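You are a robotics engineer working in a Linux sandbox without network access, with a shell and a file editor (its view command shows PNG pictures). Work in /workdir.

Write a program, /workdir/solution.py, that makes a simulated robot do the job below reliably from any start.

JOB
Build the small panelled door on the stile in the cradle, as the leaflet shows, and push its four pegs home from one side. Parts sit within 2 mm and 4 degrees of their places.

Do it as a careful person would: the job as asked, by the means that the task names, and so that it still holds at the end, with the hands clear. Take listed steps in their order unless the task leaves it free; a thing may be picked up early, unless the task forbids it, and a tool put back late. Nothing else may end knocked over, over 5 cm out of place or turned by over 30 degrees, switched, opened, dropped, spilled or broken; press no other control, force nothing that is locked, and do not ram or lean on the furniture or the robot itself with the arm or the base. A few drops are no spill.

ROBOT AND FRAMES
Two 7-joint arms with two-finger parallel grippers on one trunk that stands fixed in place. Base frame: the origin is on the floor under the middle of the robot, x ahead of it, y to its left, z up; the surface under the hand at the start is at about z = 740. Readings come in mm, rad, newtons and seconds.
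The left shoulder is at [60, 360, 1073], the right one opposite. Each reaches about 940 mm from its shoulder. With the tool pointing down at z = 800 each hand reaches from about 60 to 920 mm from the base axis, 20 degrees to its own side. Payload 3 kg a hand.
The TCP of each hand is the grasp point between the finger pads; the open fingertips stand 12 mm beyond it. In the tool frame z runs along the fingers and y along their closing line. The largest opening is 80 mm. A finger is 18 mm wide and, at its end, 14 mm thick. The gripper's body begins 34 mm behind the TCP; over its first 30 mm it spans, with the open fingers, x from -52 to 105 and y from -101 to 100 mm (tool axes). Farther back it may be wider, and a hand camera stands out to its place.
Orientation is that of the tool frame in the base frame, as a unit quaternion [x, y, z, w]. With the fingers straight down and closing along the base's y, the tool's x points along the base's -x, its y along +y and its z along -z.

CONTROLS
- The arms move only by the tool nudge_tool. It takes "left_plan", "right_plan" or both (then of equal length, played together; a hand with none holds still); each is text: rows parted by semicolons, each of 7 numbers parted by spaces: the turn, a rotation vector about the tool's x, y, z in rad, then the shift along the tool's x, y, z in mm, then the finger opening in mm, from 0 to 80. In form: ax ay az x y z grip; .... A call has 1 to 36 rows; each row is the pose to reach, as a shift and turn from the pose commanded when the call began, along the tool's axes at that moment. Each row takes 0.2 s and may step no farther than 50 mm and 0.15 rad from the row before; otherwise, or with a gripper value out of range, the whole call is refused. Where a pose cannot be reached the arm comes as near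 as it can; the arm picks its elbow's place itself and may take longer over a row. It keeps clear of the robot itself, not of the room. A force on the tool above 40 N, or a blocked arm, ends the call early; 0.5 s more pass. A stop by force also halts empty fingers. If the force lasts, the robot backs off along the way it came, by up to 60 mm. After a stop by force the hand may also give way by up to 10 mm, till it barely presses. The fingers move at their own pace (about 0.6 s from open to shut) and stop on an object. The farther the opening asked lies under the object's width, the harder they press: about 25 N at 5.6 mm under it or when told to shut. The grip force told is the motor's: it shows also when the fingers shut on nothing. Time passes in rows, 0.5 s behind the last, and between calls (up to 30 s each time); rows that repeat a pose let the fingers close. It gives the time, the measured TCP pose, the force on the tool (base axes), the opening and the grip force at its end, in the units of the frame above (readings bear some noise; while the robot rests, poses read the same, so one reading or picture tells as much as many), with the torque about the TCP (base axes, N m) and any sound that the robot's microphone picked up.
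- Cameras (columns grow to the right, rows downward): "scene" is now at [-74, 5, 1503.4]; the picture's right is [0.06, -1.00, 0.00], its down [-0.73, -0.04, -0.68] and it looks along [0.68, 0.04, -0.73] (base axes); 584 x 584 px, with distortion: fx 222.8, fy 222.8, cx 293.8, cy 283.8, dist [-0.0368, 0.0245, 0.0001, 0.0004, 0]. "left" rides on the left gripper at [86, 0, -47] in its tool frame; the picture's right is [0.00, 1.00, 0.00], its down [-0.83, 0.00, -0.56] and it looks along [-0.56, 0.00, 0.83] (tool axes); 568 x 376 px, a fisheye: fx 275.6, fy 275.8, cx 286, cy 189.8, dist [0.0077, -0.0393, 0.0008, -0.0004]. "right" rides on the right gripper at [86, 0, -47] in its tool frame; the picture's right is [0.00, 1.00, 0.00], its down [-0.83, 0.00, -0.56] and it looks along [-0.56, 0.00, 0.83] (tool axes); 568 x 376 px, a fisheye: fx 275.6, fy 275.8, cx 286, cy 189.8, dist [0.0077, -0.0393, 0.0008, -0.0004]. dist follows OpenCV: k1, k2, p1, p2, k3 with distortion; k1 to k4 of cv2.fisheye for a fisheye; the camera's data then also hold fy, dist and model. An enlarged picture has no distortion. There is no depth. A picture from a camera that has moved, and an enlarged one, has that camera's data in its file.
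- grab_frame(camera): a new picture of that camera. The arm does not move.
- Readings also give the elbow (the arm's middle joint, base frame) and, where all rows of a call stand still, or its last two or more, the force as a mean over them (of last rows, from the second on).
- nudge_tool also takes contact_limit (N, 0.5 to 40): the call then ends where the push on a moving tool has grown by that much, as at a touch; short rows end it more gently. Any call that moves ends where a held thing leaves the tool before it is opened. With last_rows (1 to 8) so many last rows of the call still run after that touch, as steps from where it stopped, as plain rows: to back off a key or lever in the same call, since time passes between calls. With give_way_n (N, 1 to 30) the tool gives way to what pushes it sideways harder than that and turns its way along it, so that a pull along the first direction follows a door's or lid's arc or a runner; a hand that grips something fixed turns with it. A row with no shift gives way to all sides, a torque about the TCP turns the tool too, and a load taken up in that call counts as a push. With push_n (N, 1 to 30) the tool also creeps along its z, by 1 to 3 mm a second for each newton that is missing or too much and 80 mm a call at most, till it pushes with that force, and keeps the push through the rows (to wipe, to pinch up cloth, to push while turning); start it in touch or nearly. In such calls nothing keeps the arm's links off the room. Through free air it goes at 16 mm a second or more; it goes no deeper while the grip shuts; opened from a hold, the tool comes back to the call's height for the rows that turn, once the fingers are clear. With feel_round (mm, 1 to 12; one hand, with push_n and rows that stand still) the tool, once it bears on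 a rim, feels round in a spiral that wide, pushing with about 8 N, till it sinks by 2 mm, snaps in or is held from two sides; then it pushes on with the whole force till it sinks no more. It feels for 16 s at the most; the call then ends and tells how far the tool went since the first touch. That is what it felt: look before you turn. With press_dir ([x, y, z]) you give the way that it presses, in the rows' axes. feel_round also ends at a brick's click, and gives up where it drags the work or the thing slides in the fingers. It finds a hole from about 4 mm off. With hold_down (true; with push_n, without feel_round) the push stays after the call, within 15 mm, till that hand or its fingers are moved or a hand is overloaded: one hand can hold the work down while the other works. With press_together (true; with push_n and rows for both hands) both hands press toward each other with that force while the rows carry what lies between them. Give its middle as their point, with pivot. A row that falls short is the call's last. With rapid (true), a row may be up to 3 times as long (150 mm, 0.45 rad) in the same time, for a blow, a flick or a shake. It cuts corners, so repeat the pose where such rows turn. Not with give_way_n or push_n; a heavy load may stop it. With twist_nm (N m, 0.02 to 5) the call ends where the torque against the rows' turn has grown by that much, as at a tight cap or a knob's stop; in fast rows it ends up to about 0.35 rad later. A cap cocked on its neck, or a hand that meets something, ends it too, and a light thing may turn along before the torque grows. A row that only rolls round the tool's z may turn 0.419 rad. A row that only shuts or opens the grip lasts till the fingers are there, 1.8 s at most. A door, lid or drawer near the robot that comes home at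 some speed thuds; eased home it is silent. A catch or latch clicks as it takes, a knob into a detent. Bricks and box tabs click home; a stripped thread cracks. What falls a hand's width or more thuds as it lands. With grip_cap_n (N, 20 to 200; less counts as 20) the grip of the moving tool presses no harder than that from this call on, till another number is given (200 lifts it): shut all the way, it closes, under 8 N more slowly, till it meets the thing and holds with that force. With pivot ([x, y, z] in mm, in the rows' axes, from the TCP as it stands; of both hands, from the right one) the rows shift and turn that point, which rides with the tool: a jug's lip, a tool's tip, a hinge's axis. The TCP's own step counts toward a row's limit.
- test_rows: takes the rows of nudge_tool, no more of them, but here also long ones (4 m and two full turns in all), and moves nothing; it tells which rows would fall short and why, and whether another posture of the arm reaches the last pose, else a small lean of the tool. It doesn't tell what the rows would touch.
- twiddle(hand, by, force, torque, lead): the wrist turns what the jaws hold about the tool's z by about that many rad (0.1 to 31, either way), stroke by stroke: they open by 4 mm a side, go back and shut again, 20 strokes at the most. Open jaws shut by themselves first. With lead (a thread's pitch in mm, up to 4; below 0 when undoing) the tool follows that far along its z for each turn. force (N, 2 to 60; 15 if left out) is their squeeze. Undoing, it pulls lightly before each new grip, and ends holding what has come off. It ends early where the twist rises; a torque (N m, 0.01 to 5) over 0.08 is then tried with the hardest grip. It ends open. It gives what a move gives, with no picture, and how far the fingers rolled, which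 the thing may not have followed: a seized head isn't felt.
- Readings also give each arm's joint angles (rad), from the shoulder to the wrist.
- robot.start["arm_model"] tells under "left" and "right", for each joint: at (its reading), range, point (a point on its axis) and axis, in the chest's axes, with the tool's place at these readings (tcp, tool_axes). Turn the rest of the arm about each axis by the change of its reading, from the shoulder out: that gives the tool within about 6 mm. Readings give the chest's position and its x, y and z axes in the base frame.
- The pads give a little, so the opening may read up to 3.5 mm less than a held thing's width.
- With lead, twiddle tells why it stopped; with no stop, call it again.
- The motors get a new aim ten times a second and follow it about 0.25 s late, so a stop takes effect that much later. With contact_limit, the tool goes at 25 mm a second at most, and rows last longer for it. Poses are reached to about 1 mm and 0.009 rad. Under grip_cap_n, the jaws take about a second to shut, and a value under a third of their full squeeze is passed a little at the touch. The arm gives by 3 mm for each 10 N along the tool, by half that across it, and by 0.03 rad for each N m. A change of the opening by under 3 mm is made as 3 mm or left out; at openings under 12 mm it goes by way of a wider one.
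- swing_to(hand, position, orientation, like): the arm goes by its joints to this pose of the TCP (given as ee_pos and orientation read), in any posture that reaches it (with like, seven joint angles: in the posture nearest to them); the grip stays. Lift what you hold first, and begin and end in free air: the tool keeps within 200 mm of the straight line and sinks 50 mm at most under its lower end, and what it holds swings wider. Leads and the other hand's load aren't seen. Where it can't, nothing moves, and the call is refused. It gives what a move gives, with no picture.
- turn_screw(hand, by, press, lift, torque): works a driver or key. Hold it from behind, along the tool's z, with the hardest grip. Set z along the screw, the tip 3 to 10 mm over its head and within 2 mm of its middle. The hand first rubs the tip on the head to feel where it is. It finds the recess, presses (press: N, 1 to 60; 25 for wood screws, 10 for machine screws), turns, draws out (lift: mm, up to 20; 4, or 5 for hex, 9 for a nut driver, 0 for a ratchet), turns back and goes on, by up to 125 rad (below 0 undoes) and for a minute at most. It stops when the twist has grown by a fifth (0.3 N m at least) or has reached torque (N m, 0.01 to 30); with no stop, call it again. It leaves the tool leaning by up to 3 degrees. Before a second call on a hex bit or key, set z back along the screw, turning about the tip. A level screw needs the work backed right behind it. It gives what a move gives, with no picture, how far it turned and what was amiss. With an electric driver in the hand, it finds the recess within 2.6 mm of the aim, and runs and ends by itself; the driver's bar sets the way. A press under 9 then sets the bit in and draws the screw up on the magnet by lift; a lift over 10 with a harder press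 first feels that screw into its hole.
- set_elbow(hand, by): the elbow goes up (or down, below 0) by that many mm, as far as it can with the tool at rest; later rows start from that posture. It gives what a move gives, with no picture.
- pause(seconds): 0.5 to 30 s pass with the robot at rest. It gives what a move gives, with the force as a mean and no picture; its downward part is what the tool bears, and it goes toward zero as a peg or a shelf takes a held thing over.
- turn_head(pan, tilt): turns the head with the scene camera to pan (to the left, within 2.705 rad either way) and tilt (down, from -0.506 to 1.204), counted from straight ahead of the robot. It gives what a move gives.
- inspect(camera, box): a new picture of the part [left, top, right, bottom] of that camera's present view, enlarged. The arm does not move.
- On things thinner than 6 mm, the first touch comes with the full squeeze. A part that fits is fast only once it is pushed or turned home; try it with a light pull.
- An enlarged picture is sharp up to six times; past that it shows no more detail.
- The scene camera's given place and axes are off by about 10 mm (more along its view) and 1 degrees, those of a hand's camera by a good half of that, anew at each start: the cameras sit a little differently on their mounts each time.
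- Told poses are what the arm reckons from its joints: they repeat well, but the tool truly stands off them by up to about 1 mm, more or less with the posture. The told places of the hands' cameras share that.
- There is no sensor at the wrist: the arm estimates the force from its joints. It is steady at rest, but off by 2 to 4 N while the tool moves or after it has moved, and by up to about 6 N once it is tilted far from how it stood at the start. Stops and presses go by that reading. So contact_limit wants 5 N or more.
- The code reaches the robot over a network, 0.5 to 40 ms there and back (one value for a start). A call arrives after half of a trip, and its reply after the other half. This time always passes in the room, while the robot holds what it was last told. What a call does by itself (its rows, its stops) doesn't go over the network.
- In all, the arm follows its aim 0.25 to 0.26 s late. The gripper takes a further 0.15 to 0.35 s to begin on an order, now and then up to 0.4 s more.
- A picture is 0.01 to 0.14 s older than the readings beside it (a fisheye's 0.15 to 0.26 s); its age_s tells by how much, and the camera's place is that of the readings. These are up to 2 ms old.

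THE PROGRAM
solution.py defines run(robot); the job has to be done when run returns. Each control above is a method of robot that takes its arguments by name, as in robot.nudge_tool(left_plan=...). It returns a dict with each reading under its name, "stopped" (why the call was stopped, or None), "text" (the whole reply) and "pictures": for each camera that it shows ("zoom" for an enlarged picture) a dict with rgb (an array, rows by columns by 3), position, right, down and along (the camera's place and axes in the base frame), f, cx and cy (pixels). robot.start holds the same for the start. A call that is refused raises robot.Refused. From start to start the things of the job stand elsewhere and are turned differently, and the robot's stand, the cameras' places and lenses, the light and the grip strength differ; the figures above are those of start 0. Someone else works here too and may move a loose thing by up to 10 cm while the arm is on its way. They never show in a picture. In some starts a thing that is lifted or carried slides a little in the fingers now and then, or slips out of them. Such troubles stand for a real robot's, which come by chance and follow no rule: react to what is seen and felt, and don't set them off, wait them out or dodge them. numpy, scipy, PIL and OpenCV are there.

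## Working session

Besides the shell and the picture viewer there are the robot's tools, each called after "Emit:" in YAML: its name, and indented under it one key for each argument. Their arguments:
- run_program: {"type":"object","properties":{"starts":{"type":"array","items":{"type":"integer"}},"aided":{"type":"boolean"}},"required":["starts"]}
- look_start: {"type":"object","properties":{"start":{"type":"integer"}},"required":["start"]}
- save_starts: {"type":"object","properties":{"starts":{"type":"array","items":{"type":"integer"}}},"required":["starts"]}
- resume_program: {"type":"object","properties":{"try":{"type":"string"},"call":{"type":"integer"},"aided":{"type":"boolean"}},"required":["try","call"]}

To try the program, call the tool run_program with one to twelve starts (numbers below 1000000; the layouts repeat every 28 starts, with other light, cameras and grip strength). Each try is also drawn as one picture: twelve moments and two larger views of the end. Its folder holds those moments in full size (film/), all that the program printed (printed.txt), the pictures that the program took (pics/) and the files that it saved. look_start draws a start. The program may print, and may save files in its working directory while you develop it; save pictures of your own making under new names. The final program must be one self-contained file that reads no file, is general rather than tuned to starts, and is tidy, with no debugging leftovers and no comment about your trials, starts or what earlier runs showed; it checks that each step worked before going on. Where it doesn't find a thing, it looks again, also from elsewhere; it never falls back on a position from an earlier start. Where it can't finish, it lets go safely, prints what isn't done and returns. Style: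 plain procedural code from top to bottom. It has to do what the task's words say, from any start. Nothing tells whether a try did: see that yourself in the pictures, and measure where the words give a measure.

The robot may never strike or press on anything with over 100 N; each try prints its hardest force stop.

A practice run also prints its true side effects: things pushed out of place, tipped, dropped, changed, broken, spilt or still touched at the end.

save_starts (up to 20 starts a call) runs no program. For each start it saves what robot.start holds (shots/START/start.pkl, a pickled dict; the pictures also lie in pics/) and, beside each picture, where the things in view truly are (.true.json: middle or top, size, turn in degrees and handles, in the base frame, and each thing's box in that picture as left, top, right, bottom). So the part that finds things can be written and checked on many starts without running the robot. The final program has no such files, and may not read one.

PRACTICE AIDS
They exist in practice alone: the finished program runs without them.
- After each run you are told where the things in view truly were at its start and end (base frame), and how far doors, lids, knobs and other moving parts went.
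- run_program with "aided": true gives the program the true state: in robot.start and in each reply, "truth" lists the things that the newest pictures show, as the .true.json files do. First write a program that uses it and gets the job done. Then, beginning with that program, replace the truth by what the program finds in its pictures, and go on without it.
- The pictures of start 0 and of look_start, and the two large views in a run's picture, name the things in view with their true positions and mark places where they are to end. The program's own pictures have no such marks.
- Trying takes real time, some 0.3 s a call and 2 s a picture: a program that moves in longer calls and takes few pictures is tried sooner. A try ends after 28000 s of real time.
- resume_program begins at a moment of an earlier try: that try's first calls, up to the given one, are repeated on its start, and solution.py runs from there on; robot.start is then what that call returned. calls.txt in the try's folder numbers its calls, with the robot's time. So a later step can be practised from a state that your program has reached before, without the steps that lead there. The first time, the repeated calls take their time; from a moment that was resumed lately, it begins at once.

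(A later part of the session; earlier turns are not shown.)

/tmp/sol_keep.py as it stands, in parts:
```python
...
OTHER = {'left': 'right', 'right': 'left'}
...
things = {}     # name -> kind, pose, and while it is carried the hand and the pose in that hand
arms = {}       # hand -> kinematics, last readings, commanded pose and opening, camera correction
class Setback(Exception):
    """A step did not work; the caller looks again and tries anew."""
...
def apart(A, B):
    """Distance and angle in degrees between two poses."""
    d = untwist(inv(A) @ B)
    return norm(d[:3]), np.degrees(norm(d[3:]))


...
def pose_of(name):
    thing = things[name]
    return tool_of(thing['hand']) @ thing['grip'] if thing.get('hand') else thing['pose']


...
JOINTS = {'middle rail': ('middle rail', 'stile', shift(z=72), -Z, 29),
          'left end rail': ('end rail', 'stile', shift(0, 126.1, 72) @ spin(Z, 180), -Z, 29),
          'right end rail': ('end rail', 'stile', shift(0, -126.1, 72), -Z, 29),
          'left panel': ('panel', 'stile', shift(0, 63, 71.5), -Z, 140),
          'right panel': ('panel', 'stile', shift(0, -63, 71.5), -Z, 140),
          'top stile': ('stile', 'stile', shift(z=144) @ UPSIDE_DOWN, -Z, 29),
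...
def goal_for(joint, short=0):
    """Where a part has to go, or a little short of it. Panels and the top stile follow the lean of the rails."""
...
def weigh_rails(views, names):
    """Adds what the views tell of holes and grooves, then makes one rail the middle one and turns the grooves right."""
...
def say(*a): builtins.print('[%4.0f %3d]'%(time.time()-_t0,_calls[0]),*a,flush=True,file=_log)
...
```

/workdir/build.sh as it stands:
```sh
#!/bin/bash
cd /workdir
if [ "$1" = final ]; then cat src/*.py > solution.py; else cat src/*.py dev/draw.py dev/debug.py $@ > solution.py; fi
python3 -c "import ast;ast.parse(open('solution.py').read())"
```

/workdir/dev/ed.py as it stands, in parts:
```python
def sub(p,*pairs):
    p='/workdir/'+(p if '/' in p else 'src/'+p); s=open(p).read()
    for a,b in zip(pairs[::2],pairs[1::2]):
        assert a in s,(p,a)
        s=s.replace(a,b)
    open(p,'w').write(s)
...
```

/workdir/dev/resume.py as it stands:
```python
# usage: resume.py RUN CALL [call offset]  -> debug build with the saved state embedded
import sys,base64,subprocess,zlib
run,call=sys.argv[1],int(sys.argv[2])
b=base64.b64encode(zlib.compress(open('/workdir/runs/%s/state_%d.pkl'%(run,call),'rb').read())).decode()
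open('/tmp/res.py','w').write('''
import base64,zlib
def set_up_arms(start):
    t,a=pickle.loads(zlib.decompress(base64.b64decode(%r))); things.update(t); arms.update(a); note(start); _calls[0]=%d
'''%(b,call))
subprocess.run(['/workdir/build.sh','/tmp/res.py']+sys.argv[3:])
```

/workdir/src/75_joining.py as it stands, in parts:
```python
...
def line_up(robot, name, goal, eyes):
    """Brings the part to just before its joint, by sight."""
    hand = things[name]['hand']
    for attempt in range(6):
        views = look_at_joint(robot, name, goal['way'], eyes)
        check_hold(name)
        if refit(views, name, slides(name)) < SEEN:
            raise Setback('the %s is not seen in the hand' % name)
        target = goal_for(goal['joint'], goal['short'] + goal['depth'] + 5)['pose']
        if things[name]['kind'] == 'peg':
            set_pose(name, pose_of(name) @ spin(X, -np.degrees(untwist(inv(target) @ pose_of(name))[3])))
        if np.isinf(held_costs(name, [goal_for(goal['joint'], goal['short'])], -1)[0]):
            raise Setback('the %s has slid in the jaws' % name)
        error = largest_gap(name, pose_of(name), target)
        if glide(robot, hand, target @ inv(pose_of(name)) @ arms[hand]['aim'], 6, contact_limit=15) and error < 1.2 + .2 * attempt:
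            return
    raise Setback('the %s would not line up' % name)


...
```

```bash
cd /workdir && cat src/50_seeing.py src/55_finding.py
```

```text
# ---------------------------------------------------------------- fitting the shapes to pictures

def make_view(hand, shots):
    """What a hand camera saw from one place. slack takes up the error of the told pose."""
    axes = Rotation.from_matrix(np.array([shots[0][key] for key in ('right', 'down', 'along')]).T).as_matrix()
    pictures = [dict(tone=2 * np.sqrt(cv2.GaussianBlur(np.float32(shot['rgb']), (0, 0), .8) + 10), f=shot['f'],
                     centre=np.array([shot['cx'], shot['cy']])) for shot in shots]
    for picture in pictures:
        picture['grain'] = max(.4, 2.5 * np.median(norm(picture['tone'][::4, 2::4] - picture['tone'][::4, :-2:4], axis=2)))
    return dict(hand=hand, pictures=pictures, told=frame(axes, shots[0]['position']), slack=np.zeros(6),
                robot=np.concatenate([arm_balls(h) for h in HANDS]))


def camera_of(view):
    return view['told'] @ arms[view['hand']]['lens'] @ twist(view['slack'])


def pixels(picture, Q):
    """Where points in the camera's frame fall in a picture, and whether they are on it."""
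    uv = Q[..., :2] / np.maximum(Q[..., 2:], 1) * picture['f'] + picture['centre']
    return uv, (Q[..., 2] > 20) & (uv.min(-1) > 3) & (uv.max(-1) < len(picture['tone']) - 4)


def covered(shape, points, eye):
    """Which points the shape hides from the eye; all in the shape's frame."""
    planes = shape['planes']
    a = np.float32(points) @ planes[:, :3].T - planes[:, 3] + .08
    b = np.float32(eye) @ planes[:, :3].T - planes[:, 3] + .08
    t = a / (a - b + 1e-9)
    enter = np.where(a > 0, np.where(b > 0, 2, t), 0).reshape(len(a), len(b) // 6, 6).max(2)
    leave = np.where((a <= 0) & (b > 0), t, 1).reshape(len(a), len(b) // 6, 6).min(2)
    return (enter < leave).any(1)


def facing(shape, eye):
    """The shape's edge points that show from the eye, if nothing else is in the way."""
    outline = abs((unit(shape['points'] - eye) * shape['normals']).sum(1)) < .105
    return outline & ~covered(shape, shape['points'], eye)


def in_sight(points, eye, spheres, poses):
    """Which points neither the balls nor the things at these poses hide from the eye."""
    rays, centres = unit(points - eye), spheres[:, :3] - eye
    along = rays @ centres.T
    behind = ((centres ** 2).sum(1) - along ** 2 < (spheres[:, 3] + .7) ** 2) & (along > spheres[:, 3] + 5)
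    clear = ~(behind & (along < norm(points - eye, axis=1)[:, None] + 3)).any(1)
    for name, T in poses.items():
        way = T[:3, 3] - eye
        near = clear & (way @ way - (rays @ way) ** 2 < shape_of(name)['radius'] ** 2)
        clear[near] = ~covered(shape_of(name), carry(inv(T), points[near]), carry(inv(T), eye))
    return clear


def edges_across(picture, uv, normals, reach):
    """The four best edges within reach pixels of each point: their offsets and strengths from 0 to 1."""
    steps, along = np.arange(-reach - 2, reach + 3), normals[:, ::-1] * [-1, 1]
    lines = uv[:, None] + normals[:, None] * steps[:, None]
    strip = sum(cv2.remap(picture['tone'], np.float32(lines + k * along[:, None]), None, cv2.INTER_LINEAR,
                          borderMode=cv2.BORDER_REPLICATE) for k in (-3, -1, 1, 3)) / 4
    slope = norm(strip[:, 2:] - strip[:, :-2], axis=2)
    a, b, c = slope[:, :-2], slope[:, 1:-1], slope[:, 2:]
    offsets = steps[2:-2] + .5 * (a - c) / np.minimum(a - 2 * b + c, -1e-6)
    strength = ((b >= a) & (b > c)) * b ** 2 / (b ** 2 + picture['grain'] ** 2)
    best = np.argsort(-strength * (1 - .3 * abs(steps[2:-2]) / reach), axis=1)[:, :4]
    return np.take_along_axis(offsets, best, 1), np.take_along_axis(strength, best, 1)


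def edge_matches(view, name, reach):
    """For the visible edge points of a thing: the edges found near them, in mm, and how they would move."""
    C, T, shape = camera_of(view), pose_of(name), shape_of(name)
    M = inv(C) @ T
    Q = carry(M, shape['points'])
    shown = np.any([pixels(picture, Q)[1] for picture in view['pictures']], 0)
    if shown.any():
        shown &= facing(shape, inv(M)[:3, 3])
        others = {other: pose_of(other) for other in things if other != name}
        shown[shown] = in_sight(carry(T, shape['points'][shown]), C[:3, 3], view['robot'], others)
    ways = shape['ways'] @ M[:3, :3].T
    across = np.cross(Q, ways)
    shown &= norm(across, axis=1) > .25 * norm(Q, axis=1)
    across /= norm(across[:, :2], axis=1, keepdims=True) + 1e-9
    matches = []
    for picture in sorted(view['pictures'], key=lambda p: -p['f']):
        uv, on = pixels(picture, Q)
        index = np.flatnonzero(shown & on)
        shown &= ~on
        if len(index):
            pixel = Q[index, 2] / picture['f']
            offsets, strength = edges_across(picture, uv[index], across[index, :2], int(np.clip(reach / np.median(pixel), 4, 60)))
            matches.append(dict(index=index, pixel=pixel, offsets=offsets * pixel[:, None], strength=strength,
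                                motion=np.c_[across[index], np.cross(Q[index], across[index])]))
    return {key: np.concatenate([m[key] for m in matches]) for key in matches[0]} if matches else None


def adjoint(T):
    R = T[:3, :3]
    return np.block([[R, np.cross(np.eye(3), T[:3, 3]) @ R], [np.zeros((3, 3)), R]])


def agreement(match, moved, width):
    """How well each edge found suits its point once that has moved so far."""
    width = np.hypot(width, .7 * match['pixel'])[:, None]
    return match['strength'] * np.exp(-.5 * ((match['offsets'] - moved[..., None]) / width) ** 2)


def climb(score, spread, rounds=9, count=240):
    """Random search that narrows in on the best scores."""
    rng = np.random.default_rng(0)
    middle, scatter = np.zeros(len(spread)), np.diag(np.square(spread))
    for k in range(rounds):
        tries = np.r_[[middle], rng.multivariate_normal(middle, scatter, count)]
        best = tries[np.argsort(-score(tries, .8 ** k))[:count // 12]]
        middle, scatter = best.mean(0), .35 * scatter + .65 * np.cov(best.T)
    return middle


def gather(views, names, reach, frames):
    """All matches of the named things as one table; motion is told for twists of frames[view]."""
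    table = []
    for view, F in zip(views, frames):
        for name in names:
            match = edge_matches(view, name, reach)
            if match:
                table.append(dict(match, motion=match['motion'] @ adjoint(inv(camera_of(view)) @ F)))
    return {key: np.concatenate([m[key] for m in table]) for key in table[0]} if table else None


def best_twist(table, spread):
    """The twist, of about the given spread, that lays most points on edges."""
    if not table:
        return np.zeros(6)
    table = {key: np.float32(rows[::1 + len(rows) // 500]) for key, rows in table.items()}
    width = np.median(norm(table['motion'] * spread, axis=1)) / 3

    def score(tries, narrowing):
        fit = agreement(table, np.float32(tries) @ table['motion'].T, np.float32(width * narrowing))
        return fit.max(2).mean(1) - .002 * ((tries / spread) ** 2).sum(1)
    return climb(score, spread)


def move(names, step):
    """Moves the things together by a twist in the frame of the first."""
    lead = pose_of(names[0])
    for name in names:
        set_pose(name, lead @ twist(step) @ inv(lead) @ pose_of(name))


def spread_of(mm, degrees):
    return np.r_[np.broadcast_to(mm, 3), np.broadcast_to(np.radians(degrees), 3)]


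def search(views, names, mm, degrees):
    """Moves the things together to where they suit the pictures best, from up to a few times mm away."""
    table = gather(views, names, 2.5 * np.max(mm) + np.max(degrees), [pose_of(names[0])] * len(views))
    move(names, best_twist(table, spread_of(mm, degrees)))


def adjust(views, groups=(), fixed=None, width=1., spread=(3, 3), slack=(1.2, .22), lenses=None):
    """Least squares on the edges for each group of things and, unless left out, each view's slack and the cameras' mounts."""
    fixed = [name for name in standing() if name not in sum(groups, [])] if fixed is None else fixed
    first_view, first_lens = len(groups), len(groups) + len(views)
    spreads = [spread] * len(groups) + [slack or (1e-3, 1e-4)] * len(views) + [lenses or (1e-3, 1e-4)] * 2
    stiffness = np.concatenate([spread_of(*s) for s in spreads]) ** -2.
    table = []
    for v, view in enumerate(views):
        for g, names in list(enumerate(groups)) + [(None, fixed)]:
            match = gather([view], names, 3 * width, [camera_of(view)])
            if match:
                motion = np.zeros((len(match['pixel']), len(spreads), 6))
                motion[:, first_view + v] = motion[:, first_lens + HANDS.index(view['hand'])] = -match['motion']
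                if g is not None:
                    motion[:, g] = match['motion'] @ adjoint(inv(camera_of(view)) @ pose_of(names[0]))
                table.append(dict(match, motion=motion.reshape(len(motion), -1)))
    if not table:
        return
    table = {key: np.concatenate([m[key] for m in table]) for key in table[0]}
    drawn, step = np.zeros((len(spreads), 6)), np.zeros(len(stiffness))
    drawn[first_view:first_lens] = [view['slack'] * bool(slack) for view in views]
    drawn[first_lens:] = [untwist(arms[hand]['lens']) * bool(lenses) for hand in HANDS]
    for narrowing in (1, 1, .7, .5, .35, .25, .25):
        fit = agreement(table, table['motion'] @ step, width * narrowing)
        offsets = np.take_along_axis(table['offsets'], fit.argmax(1)[:, None], 1)[:, 0]
        weighted = table['motion'].T * (.15 * fit.max(1) / ((width * narrowing) ** 2 + (.7 * table['pixel']) ** 2))
        step = np.linalg.solve(weighted @ table['motion'] + np.diag(stiffness), weighted @ offsets - stiffness * drawn.ravel())
    steps = step.reshape(-1, 6)
    for names, step in zip(groups, steps):
        move(names, step)
    for view, step in zip(views, steps[first_view:]):
        view['slack'] = view['slack'] + step
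    for hand, step in zip(HANDS, steps[first_lens:]):
        arms[hand]['lens'] = arms[hand]['lens'] @ twist(step)


def support(views, name):
    """For each visible edge point of a thing, from 0 to 1: whether the pictures have an edge there."""
    table = gather(views, [name], 1, [np.eye(4)] * len(views))
    return agreement(table, np.zeros(len(table['pixel'])), .25).max(1) if table else np.zeros(0)


def suits(views, name):
    """From 0 to 1, how well the pictures bear out the pose of a thing."""
    votes = support(views, name)
    return votes.sum() / (len(votes) + 10)


# ---------------------------------------------------------------- finding the jig and loose parts

BENCH = 740
FOUND = (.58, .48)  # how well a part must suit the pictures to count as found, in a first and a second search
SEEN = .38          # and to count as seen where it was expected
ON_THE_JIG = {'stile': ('stile', shift(z=56)), 'top stile': ('stile', shift(-118, 10, 32) @ UPSIDE_DOWN),
              'near panel': ('panel', shift(30, -290, 71.5)), 'far panel': ('panel', shift(105, -290, 71.5)),
              **{'peg %d' % (k + 1): ('peg', shift(-70.5, -235 - 40 * k, 52) @ spin(Y, -3)) for k in range(4)}}


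def find_board(views):
    """The rough pose of the green board, or None."""
    xs, ys = np.arange(300, 1300, 4.), np.arange(-1000, 1000, 4.)
    points = grid(xs, ys, [BENCH + 12])
    green, count = np.zeros(len(points)), np.zeros(len(points))
    for view in views:
        C, picture = camera_of(view), view['pictures'][0]
        uv, on = pixels(picture, carry(inv(C), points))
        on[on] = in_sight(points[on], C[:3, 3], view['robot'], {})
        r, g, _ = picture['tone'][tuple(np.int32(uv[on] + .5).T[::-1])].T
        green[on] += np.clip((g - r) / (g + r), -.04, .04)
        count += on
    green = np.float32(green / np.maximum(count, 1)).reshape(len(xs), len(ys))
    around = grid(np.arange(-320, 321, 4.), np.arange(-500, 501, 4.), [0])
    best, board = .015, None
    for R in turn(Z, np.radians(np.arange(-20, 21))):
        outside = (abs(around @ R)[:, :2] - (170, 430)).max(1).reshape(161, 251)
        rim = np.float32(-np.sign(outside) * (abs(outside) < 24))
        scores = cv2.matchTemplate(green, rim * 2 / abs(rim).sum(), cv2.TM_CCORR)
        if scores.max() > best:
            i, j = np.unravel_index(scores.argmax(), scores.shape)
            best, board = scores.max(), frame(R, (xs[i] + 320, ys[j] + 500, BENCH))
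    return board


def place_view(view, mm, degrees):
    """Sets the view's slack so that it suits the things, from far off."""
    C = camera_of(view)
    about = C @ shift(z=min(500, (C[2, 3] - BENCH - 20) / max(-C[2, 2], .3)))
    step = best_twist(gather([view], standing(), 2.5 * mm, [about]), spread_of(mm, degrees))
    view['slack'] = untwist(twist(view['slack']) @ inv(C) @ about @ inv(twist(step)) @ inv(about) @ C)


def calibrate(views):
    """Finds how the cameras sit on their mounts and where the jig stands; tells whether all views agree."""
    for mm in (14, 5, 9, 3):
        for view in views:
            view['slack'] = np.zeros(6)
            place_view(view, mm, 1)
            place_view(view, mm / 3, .7)
            adjust([view], width=1.5, slack=(30, 3))
        scores = np.array([support([view], 'jig').mean() for view in views])
        good = [view for view, score in zip(views, scores) if score > .72 * scores.max()]
        for width in (1.5, 1.5, 1):
            adjust(good, [list(things)], width=width, spread=((15, 15, .5), (.03, .03, 2)), slack=(.5, .13), lenses=(6, .6))
        if mm < 10 and min(support([view], 'jig').mean() for view in views) > .5:
            return True
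    return False


def edge_map(picture):
    """Edge strength by direction, in 12 steps of the half circle, spread over a few pixels."""
    if 'edges' not in picture:
        gx, gy = (cv2.Sobel(picture['tone'], -1, *order) / 4 for order in ((1, 0), (0, 1)))
        a, b = (cv2.GaussianBlur(m.sum(2), (0, 0), .8) for m in (gx * gx - gy * gy, 2 * gx * gy))
        slope, angle = np.hypot(a, b) ** .5, np.arctan2(b, a) / 2
        rows, columns = np.float32(np.indices(slope.shape))
        beside = [cv2.remap(slope, columns + k * np.cos(angle), rows + k * np.sin(angle), cv2.INTER_LINEAR) for k in (-1, 1)]
        ridge = (slope >= np.maximum(*beside)) * slope ** 2 / (slope ** 2 + (1.5 * picture['grain']) ** 2)
        layers = [ridge * np.clip(1.7 - 1.2 * abs((angle * 12 / np.pi - k + 6) % 12 - 6), 0, 1) for k in range(12)]
        picture['edges'] = np.uint8([np.minimum(255, 960 * cv2.GaussianBlur(np.float32(m), (0, 0), 1.5)) for m in layers])
    return picture['edges']


def edge_votes(view, points, ways):
    """How strong an edge the view's first picture has at each point along its way, and whether it shows the point."""
    picture, to_camera = view['pictures'][0], np.float32(inv(camera_of(view)))
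    Q = np.float32(points) @ to_camera[:3, :3].T + to_camera[:3, 3]
    D = np.float32(ways) @ to_camera[:3, :3].T
    uv, on = pixels(picture, Q)
    uv = np.int32(uv + .5) * on[..., None]
    angle = np.arctan2(Q[..., 2] * D[..., 0] - Q[..., 0] * D[..., 2], Q[..., 1] * D[..., 2] - Q[..., 2] * D[..., 1])
    return edge_map(picture)[np.int32(np.rint(angle * 12 / np.pi)) % 12, uv[..., 1], uv[..., 0]] * on / np.float32(255), on


def straight_edges(views, centre, radius, shortest):
    """Pairs of points: straight edges above the bench that several views agree on, best first."""
    heights = BENCH + grid(*[np.arange(0, 100, 2.)] * 2)
    found = []
    for view in views:
        C, picture = camera_of(view), view['pictures'][0]
        grey = np.uint8(cv2.normalize(picture['tone'][..., 0], None, 0, 255, cv2.NORM_MINMAX))
        lines = cv2.createLineSegmentDetector(cv2.LSD_REFINE_STD, .8, .6, 1.2).detect(grey)[0]
        for line in () if lines is None else lines.reshape(-1, 2, 2):
            rays = np.c_[(line - picture['centre']) / picture['f'], [1, 1]] @ C[:3, :3].T
            ends = C[:3, 3] + rays * ((heights - C[2, 3]) / np.minimum(rays[:, 2], -.01))[..., None]
            length = norm(ends[:, 1] - ends[:, 0], axis=1)
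            ends = ends[(length > shortest) & (length > 1.6 * np.ptp(heights, axis=1))
                        & (norm(ends.mean(1)[:, :2] - centre[:2], axis=1) < radius)]
            if len(ends):
                ways = ends[:, 1:] - ends[:, :1]
                points = ends[:, :1] + ways * np.linspace(0, 1, 9)[:, None]
                votes = np.mean([edge_votes(other, points, ways)[0].mean(1) for other in views if other is not view], 0)
                a, b = ends[votes.argmax()]
                found.append((votes.max() * min(norm(b - a), 80) ** .5 * min(a[2] + b[2] - 2 * BENCH, 28), np.array([a, b])))
    return [ends for _, ends in sorted(found, key=lambda f: -f[0])]


def likeness(views, shape, poses, count):
    """A quick measure of how well the shape at each pose suits the pictures."""
    some = np.random.default_rng(0).permutation(len(shape['points']))[:count]
    points, ways = carry(poses, shape['points'][some]), shape['ways'][some] @ flip(poses[:, :3, :3])
    total, number = 0, 0
    for view in views:
        eye = rotate(flip(poses[:, :3, :3]), camera_of(view)[:3, 3] - poses[:, :3, 3])
        shown = FACING[id(shape)][:, some][(eye @ AROUND.T).argmax(1)]
        total = total + (edge_votes(view, points, ways)[0] * shown).sum(1)
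        number = number + shown.sum(1)
    return total / np.maximum(number, 1) - (carry(poses, shape['corners'])[..., 2].min(1) < BENCH - 4)


AROUND = unit(np.random.default_rng(0).normal(size=(160, 3)))
FACING = {id(shape): np.array([facing(shape, 400 * way) for way in AROUND]) for kind, shape in SHAPES.items() if kind != 'jig'}


def poses_along(ends, shape):
    """Poses of a shape that lay one of the long edges of its main block on the given edge."""
    half, way = shape['boxes'][0, 1], unit(ends[1] - ends[0])
    side = unit(np.cross(Z, way))
    axes = np.roll(np.eye(3), half.argmax() + 1, axis=1)
    play = max(0, half.max() - norm(ends[1] - ends[0]) / 2) + 3
    rolls = frame(np.c_[side, np.cross(way, side), way], ends.mean(0)) @ spin(Z, np.arange(0, 360, 12))
    corners = frame(p=grid([(axes @ half)[0]], (axes @ half)[1] * np.array([-1, 1]), np.arange(-play, play + 1, 3.5)))
    return (rolls[:, None] @ corners @ frame(axes)).reshape(-1, 4, 4)


def depth_inside(points, boxes):
    return -box_gap(np.concatenate([points, 0 * points[..., :1]], -1), boxes)


def clashes(shape, poses, boxes):
    """Whether more than a corner of the shape would lie inside the boxes."""
    return (depth_inside(carry(poses, .8 * shape['skin'][::3])[..., None, :], boxes) > 1).mean(-1) > .13


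def same_place(A, B, mm):
    return min(norm(carry(A @ S, 20 * np.eye(3)) - carry(B, 20 * np.eye(3)), axis=1).max() for S in HALF_TURNS) < mm


def guess_poses(views, shape, centre, radius):
    """Rough poses at which a part of this shape may lie, best first."""
    boxes, tried, found = obstacles(), [], []
    for ends in straight_edges(views, centre, radius, .4 * shape['boxes'][0, 1].max()):
        known = depth_inside(ends[:, None], boxes).min() > -2.5
        if known or len(tried) > 60 or any(norm(np.cross(ends - a, unit(b - a)), axis=1).max() < 1.5 for a, b in tried):
            continue
        tried.append(ends)
        poses = poses_along(ends, shape)
        poses = poses[np.argsort(-likeness(views, shape, poses, 90))[:30]]
        scores = likeness(views, shape, poses, 500) - clashes(shape, poses, boxes)
        found.append((scores.max(), poses[scores.argmax()]))
    return [T for score, T in sorted(found, key=lambda f: -f[0]) if score > .15]


def pick_out(views, name, kind, guesses, needed):
    """Fits a part from the first few guesses that are free of known things and keeps the best; tells how well it suits."""
    shape, boxes, tried, found = SHAPES[kind], obstacles(), [], [(0, None)]
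    for T in guesses:
        if len(tried) > (5 if max(f[0] for f in found) > needed else 20):
            break
        if not clashes(shape, T, boxes) and not any(same_place(T, t, 5) for t in tried):
            tried.append(T)
            step = climb(lambda tries, _: likeness(views, shape, T @ twist(tries), 300), spread_of(2.5, 4), 6, 120)
            things[name] = dict(kind=kind, pose=T @ twist(step))
            search(views, [name], 3, 4)
            search(views, [name], 1.5, 2)
            adjust(views, [[name]], [], slack=None)
            votes, free = support(views, name), not clashes(shape, pose_of(name), boxes)
            found.append((free * votes.sum() / (len(votes) + 100), things.pop(name)))
    score, thing = max(found, key=lambda f: f[0])
    if score > needed:
        things[name] = thing
    return score


def rail_evidence(views, name):
    """Votes for a middle rail, for an end rail, and for an end rail with its groove the other way."""
    thing, votes = things[name], []
    for kind, S in (('middle rail', np.eye(4)), ('end rail', np.eye(4)), ('end rail', spin(Z, 180))):
        key = 'grip' if thing.get('hand') else 'pose'
        things[name] = {**thing, 'kind': kind, key: thing[key] @ S}
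        votes.append((support(views, name) - .45).sum())
    things[name] = thing
    return np.array(votes)
```

```bash
cd /workdir && cat > /tmp/e1.py <<'EOF'
exec(open('/workdir/dev/ed.py').read())
sub('src/75_joining.py',
"""        target = goal_for(goal['joint'], goal['short'] + goal['depth'] + 5)['pose']
""",
"""        target = goal_for(goal['joint'], goal['short'] + goal['depth'] + 5)['pose']
        if 'rail' in name and not attempt:
            weigh_rails(views, [name])
            if things[name]['kind'] != JOINTS[goal['joint']][0] or apart(pose_of(name), target)[1] > 90:
                raise Setback('the grooves of the %s do not suit this joint' % name)
""")
EOF
cat dev/ed.py; python3 /tmp/e1.py && ./build.sh && python3 dev/resume.py 020_start9 70 && ls; ls runs 2>/dev/null | tail -5
```

```text
def sub(p,*pairs):
    p='/workdir/'+(p if '/' in p else 'src/'+p); s=open(p).read()
    for a,b in zip(pairs[::2],pairs[1::2]):
        assert a in s,(p,a)
        s=s.replace(a,b)
    open(p,'w').write(s)
def cut(p,a,b,new):
    p='/workdir/'+(p if '/' in p else 'src/'+p); s=open(p).read(); i=s.index(a); j=s.index(b,i) if b else len(s)
    open(p,'w').write(s[:i]+new+s[j:])
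build.sh
data
dev
pics
runs
shots
solution.py
src
start0
029_start9
030_start9
031_start9
032_start9
033_start9
```

Emit:
resume_program:
  try: "020_start9"
  call: 70

```text
start 9: the program ran to its end; ended at 1292 s after 1121 calls; force stops 0; side effects: none; picture: runs/034_start9/film.png
truly, at the start (base frame, mm): end rail middle [844.0, 324.0, 763.0], turned -166.0 degrees; end rail middle [753.0, 423.0, 759.0], turned 102.0 degrees; middle rail middle [793.0, 262.0, 763.0], turned -17.0 degrees; raised panel middle [820.0, -310.0, 812.0], turned -90.0 degrees; raised panel middle [895.0, -310.0, 812.0], turned -90.0 degrees; grooved stile middle [672.0, -10.0, 772.0], turned -90.0 degrees; door peg middle [723.0, -255.0, 792.0], turned -90.0 degrees; door peg middle [723.0, -295.0, 792.0], turned -90.0 degrees; door peg middle [723.0, -335.0, 792.0], turned -90.0 degrees; door peg middle [723.0, -375.0, 792.0], turned -90.0 degrees; grooved stile middle [790.0, -20.0, 796.0], turned -90.0 degrees; door jig board middle [790.0, -20.0, 772.0], turned -90.0 degrees
truly, at the end (base frame, mm): end rail middle [791.0, -147.0, 868.0], turned 90.0 degrees; end rail middle [790.0, 106.0, 868.0], turned -90.0 degrees; middle rail middle [790.0, -21.0, 868.0], turned 90.0 degrees; raised panel middle [790.0, -83.0, 868.0], turned -90.0 degrees; raised panel middle [790.0, 42.0, 868.0], turned 90.0 degrees; grooved stile middle [790.0, -20.0, 940.0], turned 90.0 degrees; door peg middle [782.0, -146.0, 801.0], turned -90.0 degrees; door peg middle [782.0, 105.0, 801.0], turned -88.0 degrees; door peg middle [783.0, 105.0, 935.0], turned -85.0 degrees; grooved stile middle [790.0, -20.0, 796.0], turned -90.0 degrees
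fitted 10 proud [0.6, 0.1, 1.0, 0.7, 0.5, 0.4, 0.6, 0.0, 0.0, 0.4] ['the rails would not come apart', 'the rail 3 is not where it was', 'there is no grip on the middle rail', 'the rail 1 is not where it was', 'the grooves of the rail 1 do not suit this joint', 'the door is built and pegged'] 7
```

```bash
cd /workdir && cut -c1-220 runs/034_start9/log.txt | head -120
```

```text
[   0  70] --- step
[   0  70] take rail 2 end rail left w 26.0 skew 0 tcp in part [ 5.9   0.   67.22] z [ 0.07 -0.25 -0.97] from None
[   4  75]  refit v1 rail 2 score 0.87 n [161] moved [-0.3 -0.1 -0.1  0.   0.6 -0.3] at [843.8 324.7 763.2] views [0.63] [0.3]
[  10  79]  gap left 25.8
[  14  80] !!! the rail 2 sticks to another rail
[  14  80] --- step
[  15  81]  gap left 25.8
[  15  81] put aside rail 3
[  29  86] take rail 3 middle rail right w 26.0 skew 0 tcp in part [ 6.  0. 68.] z [ 0.06  1.   -0.07] from left
[  39  93]  refit v2 rail 3 score 0.74 n [157] moved [ 0.7  0.9  0.4 -1.3  1.4 -0.1] at [600.4  -6.6 929.3] views [0.7] [0.5] gap 25.8
[  46  97]  gap right 25.8
[  77 111]  push right asked 35.0 went 18.0 limit 9 False F [-5.1  2.9 -0.2]
[  81 113] !!! the rails would not come apart
[  81 113] --- step
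[  83 114]  gap left 25.8
[  83 114] put aside rail 3
[  96 115]    TEXT swing_to heard: thud
[ 101 118] take rail 3 middle rail right w 40.0 skew 0 tcp in part [ 9.  0. 40.] z [ 0.06  1.   -0.07] from left
[ 110 125]  refit v3 rail 3 score 0.32 n [199] moved [ 0. -0.  0. -0. -0. -0.] at [600.   -6.2 930.5] views [0.66] [0.6] gap 25.8
[ 110 125] !!! the rail 3 is not where it was
[ 110 125] --- step
[ 112 126]  gap left 25.8
[ 112 126] put aside rail 2
[ 115 129]  refit v4 rail 2 score 0.76 n [109] moved [-6.3  0.8  1.2  0.5  5.3  0.3] at [513.6  -7.5 906.4] views [0.41] [1.] gap 25.8
[ 115 129]  votes {'rail 1': ('end', [-49.0, 0.0, -9.0]), 'rail 2': ('end', [-50.0, 0.0, -38.0]), 'rail 3': ('mid', [0.0, -94.0, -38.0])}
[ 130 139]  refit v5 rail 2 score 0.81 n [109] moved [ 0.3  0.4 -0.1 -0.1 -0.  -0.1] at [524.6 249.7 807. ] views [0.5] [0.2] gap 25.8
[ 135 141]  push left asked 8.0 went 4.6 limit 8 True F [-0.3 -1.6  5. ]
[ 140 146]  refit v6 rail 2 score 0.81 n [157] moved [-0.1 -0.  -0.6  0.   0.5  0.1] at [525.  249.5 751.5] views [0.61] [0.7]
[ 140 146] --- step
[ 172 178]  pick_out rail 3 0.37 
[ 209 209]  pick_out rail 3 0.48 
[ 243 240]  pick_out rail 3 0.47 
[ 278 271]  pick_out rail 3 0.50 
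[ 314 301]  pick_out rail 3 0.48 
[ 351 332]  pick_out rail 3 0.52 
[ 388 362]  pick_out rail 3 0.49 
[ 425 393]  pick_out rail 3 0.38 
[ 455 424]  pick_out rail 3 0.61 [843.06 -70.66 773.62]
[ 455 424]  votes {'rail 1': ('end', [-49.0, 0.0, -9.0]), 'rail 2': ('end', [-50.0, 0.0, -38.0]), 'rail 3': ('mid', [0.0, 0.0, -0.0])}
[ 455 424] --- step
[ 456 424] !!! there is no grip on the middle rail
[ 456 424] --- step
[ 488 456]  pick_out rail 3 0.79 [692.87  -8.72 810.02]
[ 488 456]  votes {'rail 1': ('end', [-49.0, 0.0, -9.0]), 'rail 2': ('end', [-50.0, 0.0, -38.0]), 'rail 3': ('mid', [0.0, -17.0, -225.0])}
[ 488 456] --- step
[ 492 457] take rail 3 middle rail left w 22.0 skew 0 tcp in part [0.  2.6 1.5] z [-0.14 -0.07 -0.99] from None
[ 496 463]  refit v7 rail 3 score 0.75 n [432] moved [ 0.   0.5  0.2 -0.  -0.   0.4] at [693.   -8.7 810.5] views [0.62] [0.4]
[ 501 467]  gap left 22.1
[ 506 471]  refit v8 rail 3 score 0.74 n [46] moved [-0.7  1.  -1.1 -0.6  0.4 -0.1] at [694.8  -7.2 870.9] views [0.61] [0.4] gap 22.1
[ 506 471]  votes {'rail 1': ('end', [-49.0, 0.0, -9.0]), 'rail 2': ('end', [-50.0, 0.0, -38.0]), 'rail 3': ('mid', [0.0, -17.0, -225.0])}
[ 510 474] insert rail 3 middle rail left short 0 z [-0.   -0.86 -0.51]
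[ 521 484]  refit v9 rail 3 score 0.83 n [54, 498] moved [ 0.6 -1.6  1.2  0.7 -0.5 -0.1] at [791.3 -23.5 932.9] views [0.57 0.69] [0.4 0.7] gap 22.1
[ 521 484]  votes {'rail 1': ('end', [-49.0, 0.0, -9.0]), 'rail 2': ('end', [-50.0, 0.0, -38.0]), 'rail 3': ('mid', [0.0, -102.0, -235.0])}
[ 531 493]  refit v10 rail 3 score 0.86 n [54, 500] moved [-0.1  0.4 -0.  -0.1  0.1  0. ] at [789.8 -19.3 902. ] views [0.59 0.67] [0.4 0.5] gap 22.1
[ 539 495]  push left asked 37.6 went 34.3 limit 8 True F [-2.8 -1.5  4.4]
[ 546 505]  refit v11 rail 3 score 0.84 n [266, 450] moved [-0.1  0.2 -0.  -0.   0.1  0. ] at [789.5 -19.8 868.6] views [0.65 0.7 ] [0.3 0.1]
[ 546 505] SEATED rail 3 middle rail [0.18 0.15 0.16] jig [789.45 -19.66 740.48  -0.01]
[ 546 505] --- step
[ 548 506] take rail 2 end rail left w 40.0 skew 0 tcp in part [9. 0. 0.] z [ 0.01 -0.   -1.  ] from None
[ 553 513]  refit v12 rail 2 score 0.82 n [304] moved [ 0.1 -0.  -0.  -0.  -0.2  0.1] at [525.  249.5 751.6] views [0.62] [0.6]
[ 556 517]  gap left 39.5
[ 561 521]  refit v13 rail 2 score 0.73 n [254] moved [ 0.3 -0.6  0.6 -0.1  0.1 -0.5] at [525.4 249.6 812.1] views [0.55] [0.3] gap 39.5
[ 561 521]  votes {'rail 1': ('end', [-49.0, 0.0, -9.0]), 'rail 2': ('end', [-56.0, 0.0, -44.0])}
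[ 568 526] insert rail 2 right end rail left short 0 z [ 1.   -0.01 -0.  ]
[ 579 537]  refit v14 rail 2 score 0.75 n [251, 346] moved [ 0.7  0.9  0.4  0.  -0.3 -0.5] at [ 789.9 -145.2  932.8] views [0.53 0.62] [0.9 0.3] gap 39.5
[ 579 537]  votes {'rail 1': ('end', [-49.0, 0.0, -9.0]), 'rail 2': ('end', [-111.0, 0.0, -94.0])}
[ 588 546]  refit v15 rail 2 score 0.75 n [250, 349] moved [-0.1 -0.1 -0.1  0.   0.1  0. ] at [ 789.6 -145.9  902.5] views [0.55 0.63] [0.8 0.4] gap 39.5
[ 591 548]  push left asked 37.4 went 9.2 limit 8 False F [ 0.3  0.4 -0.2]
[ 599 557]  refit v16 rail 2 score 0.75 n [254, 349] moved [-0.2  0.1  0.3  0.1  0.  -0. ] at [ 789.3 -145.9  905.8] views [0.55 0.62] [1.  0.3] gap 39.5
[ 599 557]  votes {'rail 1': ('end', [-49.0, 0.0, -9.0]), 'rail 2': ('end', [-165.0, 0.0, -143.0])}
[ 607 566]  refit v17 rail 2 score 0.76 n [253, 350] moved [ 0.2 -0.  -0.  -0.1  0.   0.1] at [ 789.3 -145.9  903.4] views [0.55 0.62] [0.7 0.3] gap 39.5
[ 615 568]  push left asked 36.9 went 33.6 limit 8 True F [-1.8  2.   4.6]
[ 623 578]  refit v18 rail 2 score 0.79 n [256, 322] moved [ 0.4 -0.6 -0.1 -0.   0.1 -0.6] at [ 789.9 -146.7  868.7] views [0.58 0.7 ] [1.1 0.4]
[ 623 578] SEATED rail 2 right end rail [0.14 0.35 0.69] jig [789.58 -20.22 740.51   0.  ]
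[ 623 578] --- step
[ 625 580] take rail 1 end rail left w 40.0 skew 0 tcp in part [-9.  0. -0.] z [-0.   -0.29 -0.96] from None
[ 631 589]  refit v19 rail 1 score 0.12 n [305] moved [-0. -0.  0. -0. -0. -0.] at [752.3 423.  760.2] views [0.31] [0.4]
[ 631 589] !!! the rail 1 is not where it was
[ 631 589] --- step
[ 656 618]  pick_out rail 1 0.70 [840.09 456.63 751.71]
[ 656 618]  votes {'rail 1': ('end', [-28.0, 0.0, -38.0])}
[ 656 618] --- step
[ 656 618] take rail 1 end rail left w 40.0 skew 0 tcp in part [-9.  0. -0.] z [ 0.  0. -1.] from None
[ 664 624]  refit v20 rail 1 score 0.76 n [299] moved [ 0.2 -0.   0.   0.1 -0.3 -0.1] at [840.1 456.6 751.5] views [0.63] [0.9]
[ 667 628]  gap left 39.5
[ 672 632]  refit v21 rail 1 score 0.66 n [253] moved [ 0.   0.5 -0.4  0.2  0.   0.2] at [840.3 455.8 811.3] views [0.39] [0.5] gap 39.5
[ 672 632]  votes {'rail 1': ('end', [-28.0, 0.0, -32.0])}
[ 680 637] insert rail 1 left end rail left short 0 z [ 1.    0.01 -0.  ]
[ 691 648]  refit v22 rail 1 score 0.67 n [257, 446] moved [-1.  -0.7  0.7 -0.1  0.2 -0.3] at [790.6 106.6 933. ] views [0.56 0.69] [1.5 0.3] gap 39.5
[ 691 648]  votes {'rail 1': ('end', [-53.0, 0.0, -18.0])}
[ 691 648] !!! the grooves of the rail 1 do not suit this joint
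[ 691 648] --- step
[ 693 649]  gap left 39.5
[ 695 652]  refit v23 rail 1 score 0.76 n [254] moved [ 0.  -0.2 -0.2  0.1 -0.1  0.4] at [790.6 106.4 932.7] views [0.55] [1.2] gap 39.5
[ 695 652]  votes {'rail 1': ('end', [-58.0, 0.0, -25.0])}
[ 710 663] take rail 1 end rail right w 40.0 skew 0 tcp in part [ 1.  0. 40.] z [0.   1.   0.03] from left
[ 718 670]  refit v24 rail 1 score 0.86 n [302] moved [ 0.4  1.3 -0.7 -0.  -0.1  0. ] at [599.2  -7.2 932. ] views [0.68] [0.7] gap 39.5
[ 724 674]  gap right 40.0
[ 734 682]  refit v25 rail 1 score 0.82 n [221] moved [ 0.5 -0.6 -0.6 -0.1  0.  -0.4] at [600.4  -7.6 931.9] views [0.64] [0.5] gap 40.0
[ 734 682]  votes {'rail 1': ('end', [-64.0, 0.0, -30.0])}
[ 748 691] insert rail 1 left end rail right short 0 z [1. 0. 0.]
[ 760 702]  refit v26 rail 1 score 0.75 n [220, 263] moved [-0.5  1.   0.9  0.5  0.1  0.4] at [790.6 104.5 933.2] views [0.51 0.67] [1.3 1.2] gap 40.0
[ 760 702]  votes {'rail 1': ('end', [-111.0, 0.0, -80.0])}
[ 770 711]  refit v27 rail 1 score 0.76 n [220, 281] moved [ 0.1 -0.4  0.1 -0.2  0.1 -0. ] at [790.  106.2 902.8] views [0.54 0.63] [0.6 1. ] gap 40.0
[ 779 713]  push right asked 37.2 went 33.9 limit 8 True F [1.8 0.6 6.3]
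[ 787 723]  refit v28 rail 1 score 0.78 n [261, 349] moved [ 0.7 -0.2 -0.2  0.2  0.1  0.2] at [788.9 105.8 868.6] views [0.68 0.64] [0.9 0.7]
[ 787 723] SEATED rail 1 left end rail [0.27 0.1  0.1 ] jig [789.27 -20.31 740.46  -0.  ]
[ 787 723] --- step
[ 789 725] take near panel panel right w 14.0 skew 0 tcp in part [ 0.   -8.78 36.9 ] z [-0.    0.26 -0.97] from None
[ 796 734]  refit v29 near panel score 0.79 n [349] moved [ 0.2 -0.5  0.5  0.  -0.  -0. ] at [ 819.5 -310.8  812.4] views [0.68] [0.7]
[ 801 738]  gap right 13.4
[ 807 742]  refit v30 near panel score 0.88 n [153] moved [ 0.3  0.2  0.3  0.6 -0.1 -0.1] at [ 819.8 -310.5  872.9] views [0.66] [0.6] gap 13.4
[ 811 744] insert near panel right panel right short 0 z [ 0.    0.25 -0.97]
[ 822 755]  refit v31 near panel score 0.62 n [153, 491] moved [-0.   0.6  0.4 -0.6  0.1 -0.3] at [ 789.4  -83.8 1043.8] views [0.77 0.59] [0.3 0.7] gap 13.4
[ 831 764]  refit v32 near panel score 0.64 n [153, 492] moved [ 0.1 -0.4 -0.4 -0.  -0.1 -0.1] at [ 789.4  -83.7 1012.9] views [0.76 0.6 ] [0.3 0.5] gap 13.4
[ 863 768]  push right asked 147.6 went 143.5 limit 8 True F [1.4 1.1 7.4]
[ 872 778]  refit v33 near panel score 0.60 n [0, 339] moved [-0.5  0.3  0.  -0.5 -0.9 -0.3] at [789.2 -83.2 869. ] views [0.78 0.59] [0.6 0.8]
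[ 872 778] SEATED near panel right panel [0.82 0.48 0.93] jig [789.64 -20.46 740.46   0.05]
[ 872 778] --- step
[ 875 780] take far panel panel right w 14.0 skew 12 tcp in part [ 0. -8. 32.] z [-0.  0. -1.] from None
```

View /workdir/runs/034_start9/film.png

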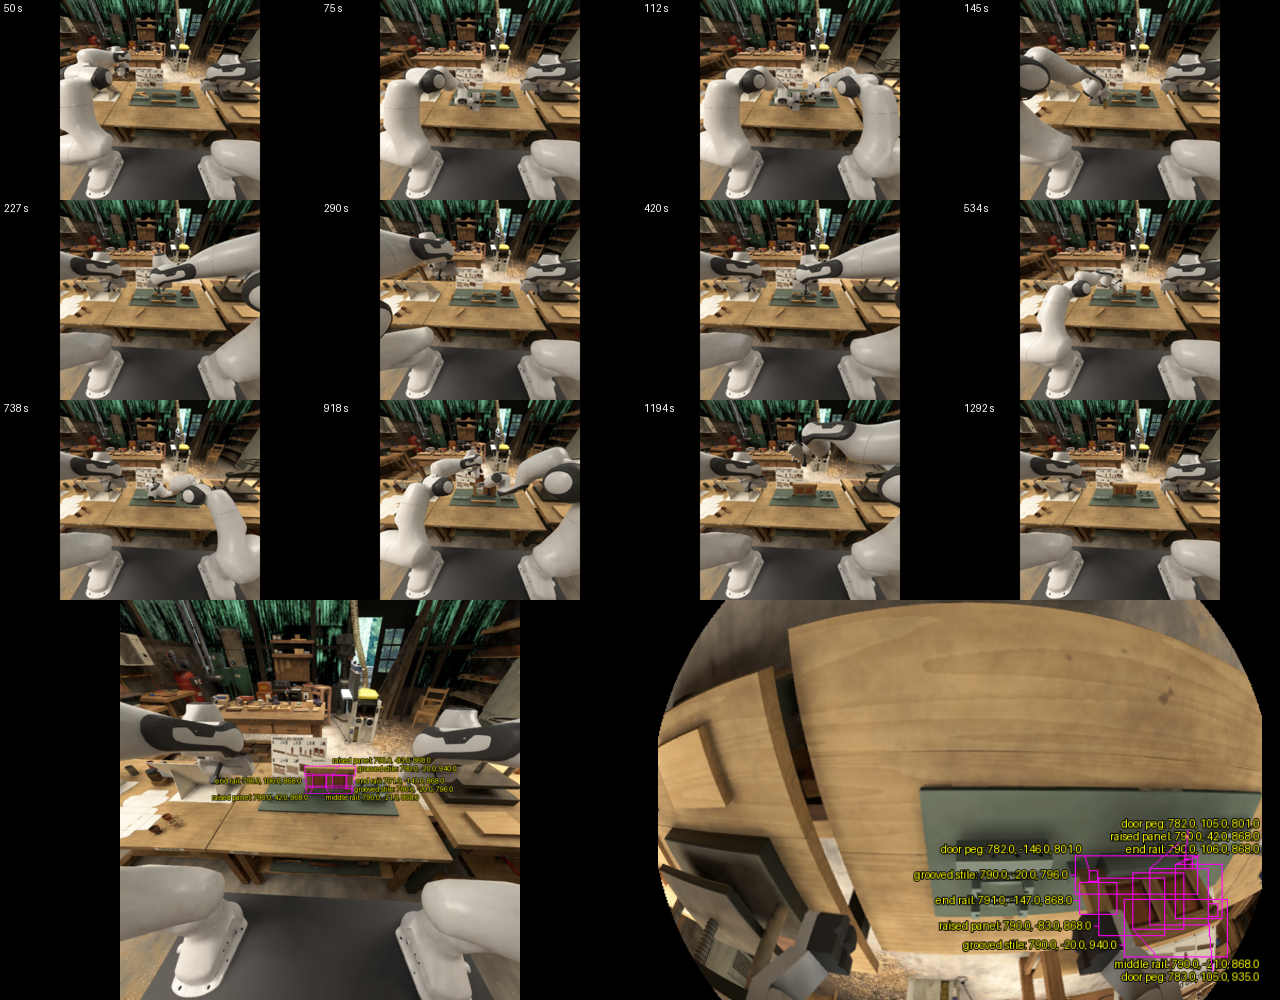

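```bash
cd /workdir && sed -n 92,120p runs/034_start9/calls.txt | cut -c1-260; ls runs/034_start9 | head -40; ls dev
```

```text
92 82.5 s inspect
93 82.5 s inspect
94 84.2 s nudge_tool
95 87.1 s nudge_tool
96 88.6 s nudge_tool
97 89.7 s nudge_tool
98 90.5 s nudge_tool
99 91.6 s nudge_tool
100 92.7 s nudge_tool
101 93.8 s nudge_tool
102 95.0 s nudge_tool
103 96.1 s nudge_tool
104 97.2 s nudge_tool
105 98.4 s nudge_tool
106 99.5 s nudge_tool
107 100.6 s nudge_tool
108 101.7 s nudge_tool
109 102.9 s nudge_tool
110 106.4 s nudge_tool
111 110.5 s nudge_tool
112 112.3 s nudge_tool
113 114.0 s nudge_tool
114 115.2 s nudge_tool
115 123.1 s swing_to
116 124.6 s swing_to
117 126.1 s swing_to
118 126.9 s swing_to
119 128.5 s nudge_tool
120 130.0 s swing_to
calls.txt
film
film.png
finds.pkl
log.txt
pics
printed.txt
refits.pkl
solution.py
state_1025.pkl
state_1078.pkl
state_113.pkl
state_1137.pkl
state_1188.pkl
state_125.pkl
state_146.pkl
state_424.pkl
state_456.pkl
state_505.pkl
state_578.pkl
state_589.pkl
state_618.pkl
state_648.pkl
state_70.pkl
state_723.pkl
state_778.pkl
state_80.pkl
state_858.pkl
state_920.pkl
state_974.pkl
v001_rail_2.jpg
v002_rail_3.jpg
v003_rail_3.jpg
v004_rail_2.jpg
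v005_rail_2.jpg
v006_rail_2.jpg
v007_rail_3.jpg
v008_rail_3.jpg
v009_rail_3.jpg
v010_rail_3.jpg
ba.py
collect.py
debug.py
draw.py
ed.py
ex_head.py
g0.py
kin.py
kin2.py
meas.py
meas2.py
meas3.py
mont.py
off.py
resume.py
sheet.py
t1.py
t10.py
t11.py
t12.py
t2.py
t3.py
t4.py
t5.py
t6.py
t7.py
t8.py
t9.py
```

```bash
cd /workdir && cat dev/resume.py dev/ex_head.py; cat > dev/x_lever.py <<'EOF'
_la=lever_apart
def lever_apart(robot,name,wedge):
    _g=globals()['glide']; ims=[]
    def shot():
        p=robot.inspect(camera=things[name]['hand'] or 'right',box=[186,90,386,290])['pictures']['zoom']['rgb']
        q=robot.inspect(camera='left',box=[186,90,386,290])['pictures']['zoom']['rgb']
        ims.append(np.concatenate([cv2.resize(p,(330,330)),cv2.resize(q,(330,330))],0))
    def g(robot_,hand,T,*a,**k):
        r=_g(robot_,hand,T,*a,**k)
        say('  glide',hand,r,'pos',arms[hand]['pose'][:3,3],'F',arms[hand]['force'],'other',arms[OTHER[hand]]['pose'][:3,3],arms[OTHER[hand]]['force'],'gaps',arms[hand]['gap'],arms[OTHER[hand]]['gap'])
        if _cnt[0]%3==0 or _cnt[0]>10: shot()
        _cnt[0]+=1
        return r
    _cnt=[0]; globals()['glide']=g
    shot()
    try: _la(robot,name,wedge)
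    finally:
        globals()['glide']=_g; shot()
        while len(ims)%6: ims.append(ims[0]*0)
        Image.fromarray(np.concatenate([np.concatenate(ims[i:i+6],1) for i in range(0,len(ims),6)],0)).save('lever.jpg')
        raise KeyError('stop')
EOF
python3 dev/resume.py 034_start9 80 dev/x_lever.py
```

```text
# usage: resume.py RUN CALL [call offset]  -> debug build with the saved state embedded
import sys,base64,subprocess,zlib
run,call=sys.argv[1],int(sys.argv[2])
b=base64.b64encode(zlib.compress(open('/workdir/runs/%s/state_%d.pkl'%(run,call),'rb').read())).decode()
open('/tmp/res.py','w').write('''
import base64,zlib
def set_up_arms(start):
    t,a=pickle.loads(zlib.decompress(base64.b64decode(%r))); things.update(t); arms.update(a); note(start); _calls[0]=%d
'''%(b,call))
subprocess.run(['/workdir/build.sh','/tmp/res.py']+sys.argv[3:])
import time, pickle
import numpy as np
from scipy.spatial.transform import Rotation as Rot
S = {}
def note(r):
    S['r'] = r
    return r
def pose(h):
    r = S['r']
    return np.array(r[h+'_ee_pos'], float), Rot.from_quat(r[h+'_orientation']).as_matrix()
def rows_to(h, p, R, grip, step=45., turn=0.13):
    p0, R0 = pose(h)
    d = R0.T @ (np.array(p, float) - p0); w = Rot.from_matrix(R0.T @ R).as_rotvec()
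    n = int(max(1, np.ceil(np.linalg.norm(d)/step), np.ceil(np.linalg.norm(w)/turn)))
    return ';'.join(' '.join('%.4f' % v for v in [*(w*k/n), *(d*k/n), grip]) for k in range(1, n+1))
def go(robot, h, p, R, grip=80, **kw):
    t=time.time()
    r = note(robot.nudge_tool(**{h+'_plan': rows_to(h, p, R, grip)}, **kw))
    q, Q = pose(h)
    print(h, 'go', np.round(p,1), 'err', np.round(q-p,2), np.round(Rot.from_matrix(R.T@Q).as_rotvec(),4), r['stopped'], list(r['pictures']), 'F', r[h+'_contact_force'], r[h+'_joint angles'], 'wall %.1f'%(time.time()-t))
    return r
DOWN = np.array([[-1,0,0],[0,1,0],[0,0,-1.]])
def tool(yaw=0, pitch=0, roll=0):
    return Rot.from_euler('z', yaw, degrees=True).as_matrix() @ Rot.from_euler('y', -pitch, degrees=True).as_matrix() @ Rot.from_euler('x', roll, degrees=True).as_matrix() @ DOWN
CAM = np.array([86,0,-47.]); ALONG=np.array([-.56,0,.8285])
def view(robot, h, target, dist, R, zooms=(2,)):
    p = np.array(target,float) - R@(CAM+ALONG*dist)
    go(robot, h, p, R)
    for z in zooms:
        w = 284/z
        t=time.time()
        r = robot.inspect(camera=h, box=[int(286-w), int(190-w), int(286+w), int(190+w)])
        print('   zoom', r['text'], r['pictures']['zoom']['rgb'].shape, 'wall %.1f'%(time.time()-t))
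```

Emit:
resume_program:
  try: "034_start9"
  call: 80

```text
start 9: the program ran to its end; ended at 117 s after 55 calls; force stops 0; side effects: panel door rail0 is still touched; panel door mid is still touched; picture: runs/035_start9/film.png
truly, at the start (base frame, mm): end rail middle [844.0, 324.0, 763.0], turned -166.0 degrees; end rail middle [753.0, 423.0, 759.0], turned 102.0 degrees; middle rail middle [793.0, 262.0, 763.0], turned -17.0 degrees; raised panel middle [820.0, -310.0, 812.0], turned -90.0 degrees; raised panel middle [895.0, -310.0, 812.0], turned -90.0 degrees; grooved stile middle [672.0, -10.0, 772.0], turned -90.0 degrees; door peg middle [723.0, -255.0, 792.0], turned -90.0 degrees; door peg middle [723.0, -295.0, 792.0], turned -90.0 degrees; door peg middle [723.0, -335.0, 792.0], turned -90.0 degrees; door peg middle [723.0, -375.0, 792.0], turned -90.0 degrees; grooved stile middle [790.0, -20.0, 796.0], turned -90.0 degrees; door jig board middle [790.0, -20.0, 772.0], turned -90.0 degrees
truly, at the end (base frame, mm): end rail middle [501.0, -5.0, 902.0], turned 4.0 degrees; end rail middle [753.0, 423.0, 759.0], turned 102.0 degrees; middle rail middle [635.0, -21.0, 944.0], turned -166.0 degrees; raised panel middle [820.0, -310.0, 812.0], turned -90.0 degrees; raised panel middle [895.0, -310.0, 812.0], turned -90.0 degrees; grooved stile middle [672.0, -10.0, 772.0], turned -90.0 degrees; door peg middle [723.0, -295.0, 792.0], turned -90.0 degrees; door peg middle [723.0, -335.0, 792.0], turned -90.0 degrees; door peg middle [723.0, -375.0, 792.0], turned -90.0 degrees; grooved stile middle [790.0, -20.0, 796.0], turned -90.0 degrees; door jig board middle [790.0, -20.0, 772.0], turned -90.0 degrees
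fitted 0 proud [] [" in lever_apart\n    raise KeyError('stop')\nKeyError: 'stop'\n"] 1
```

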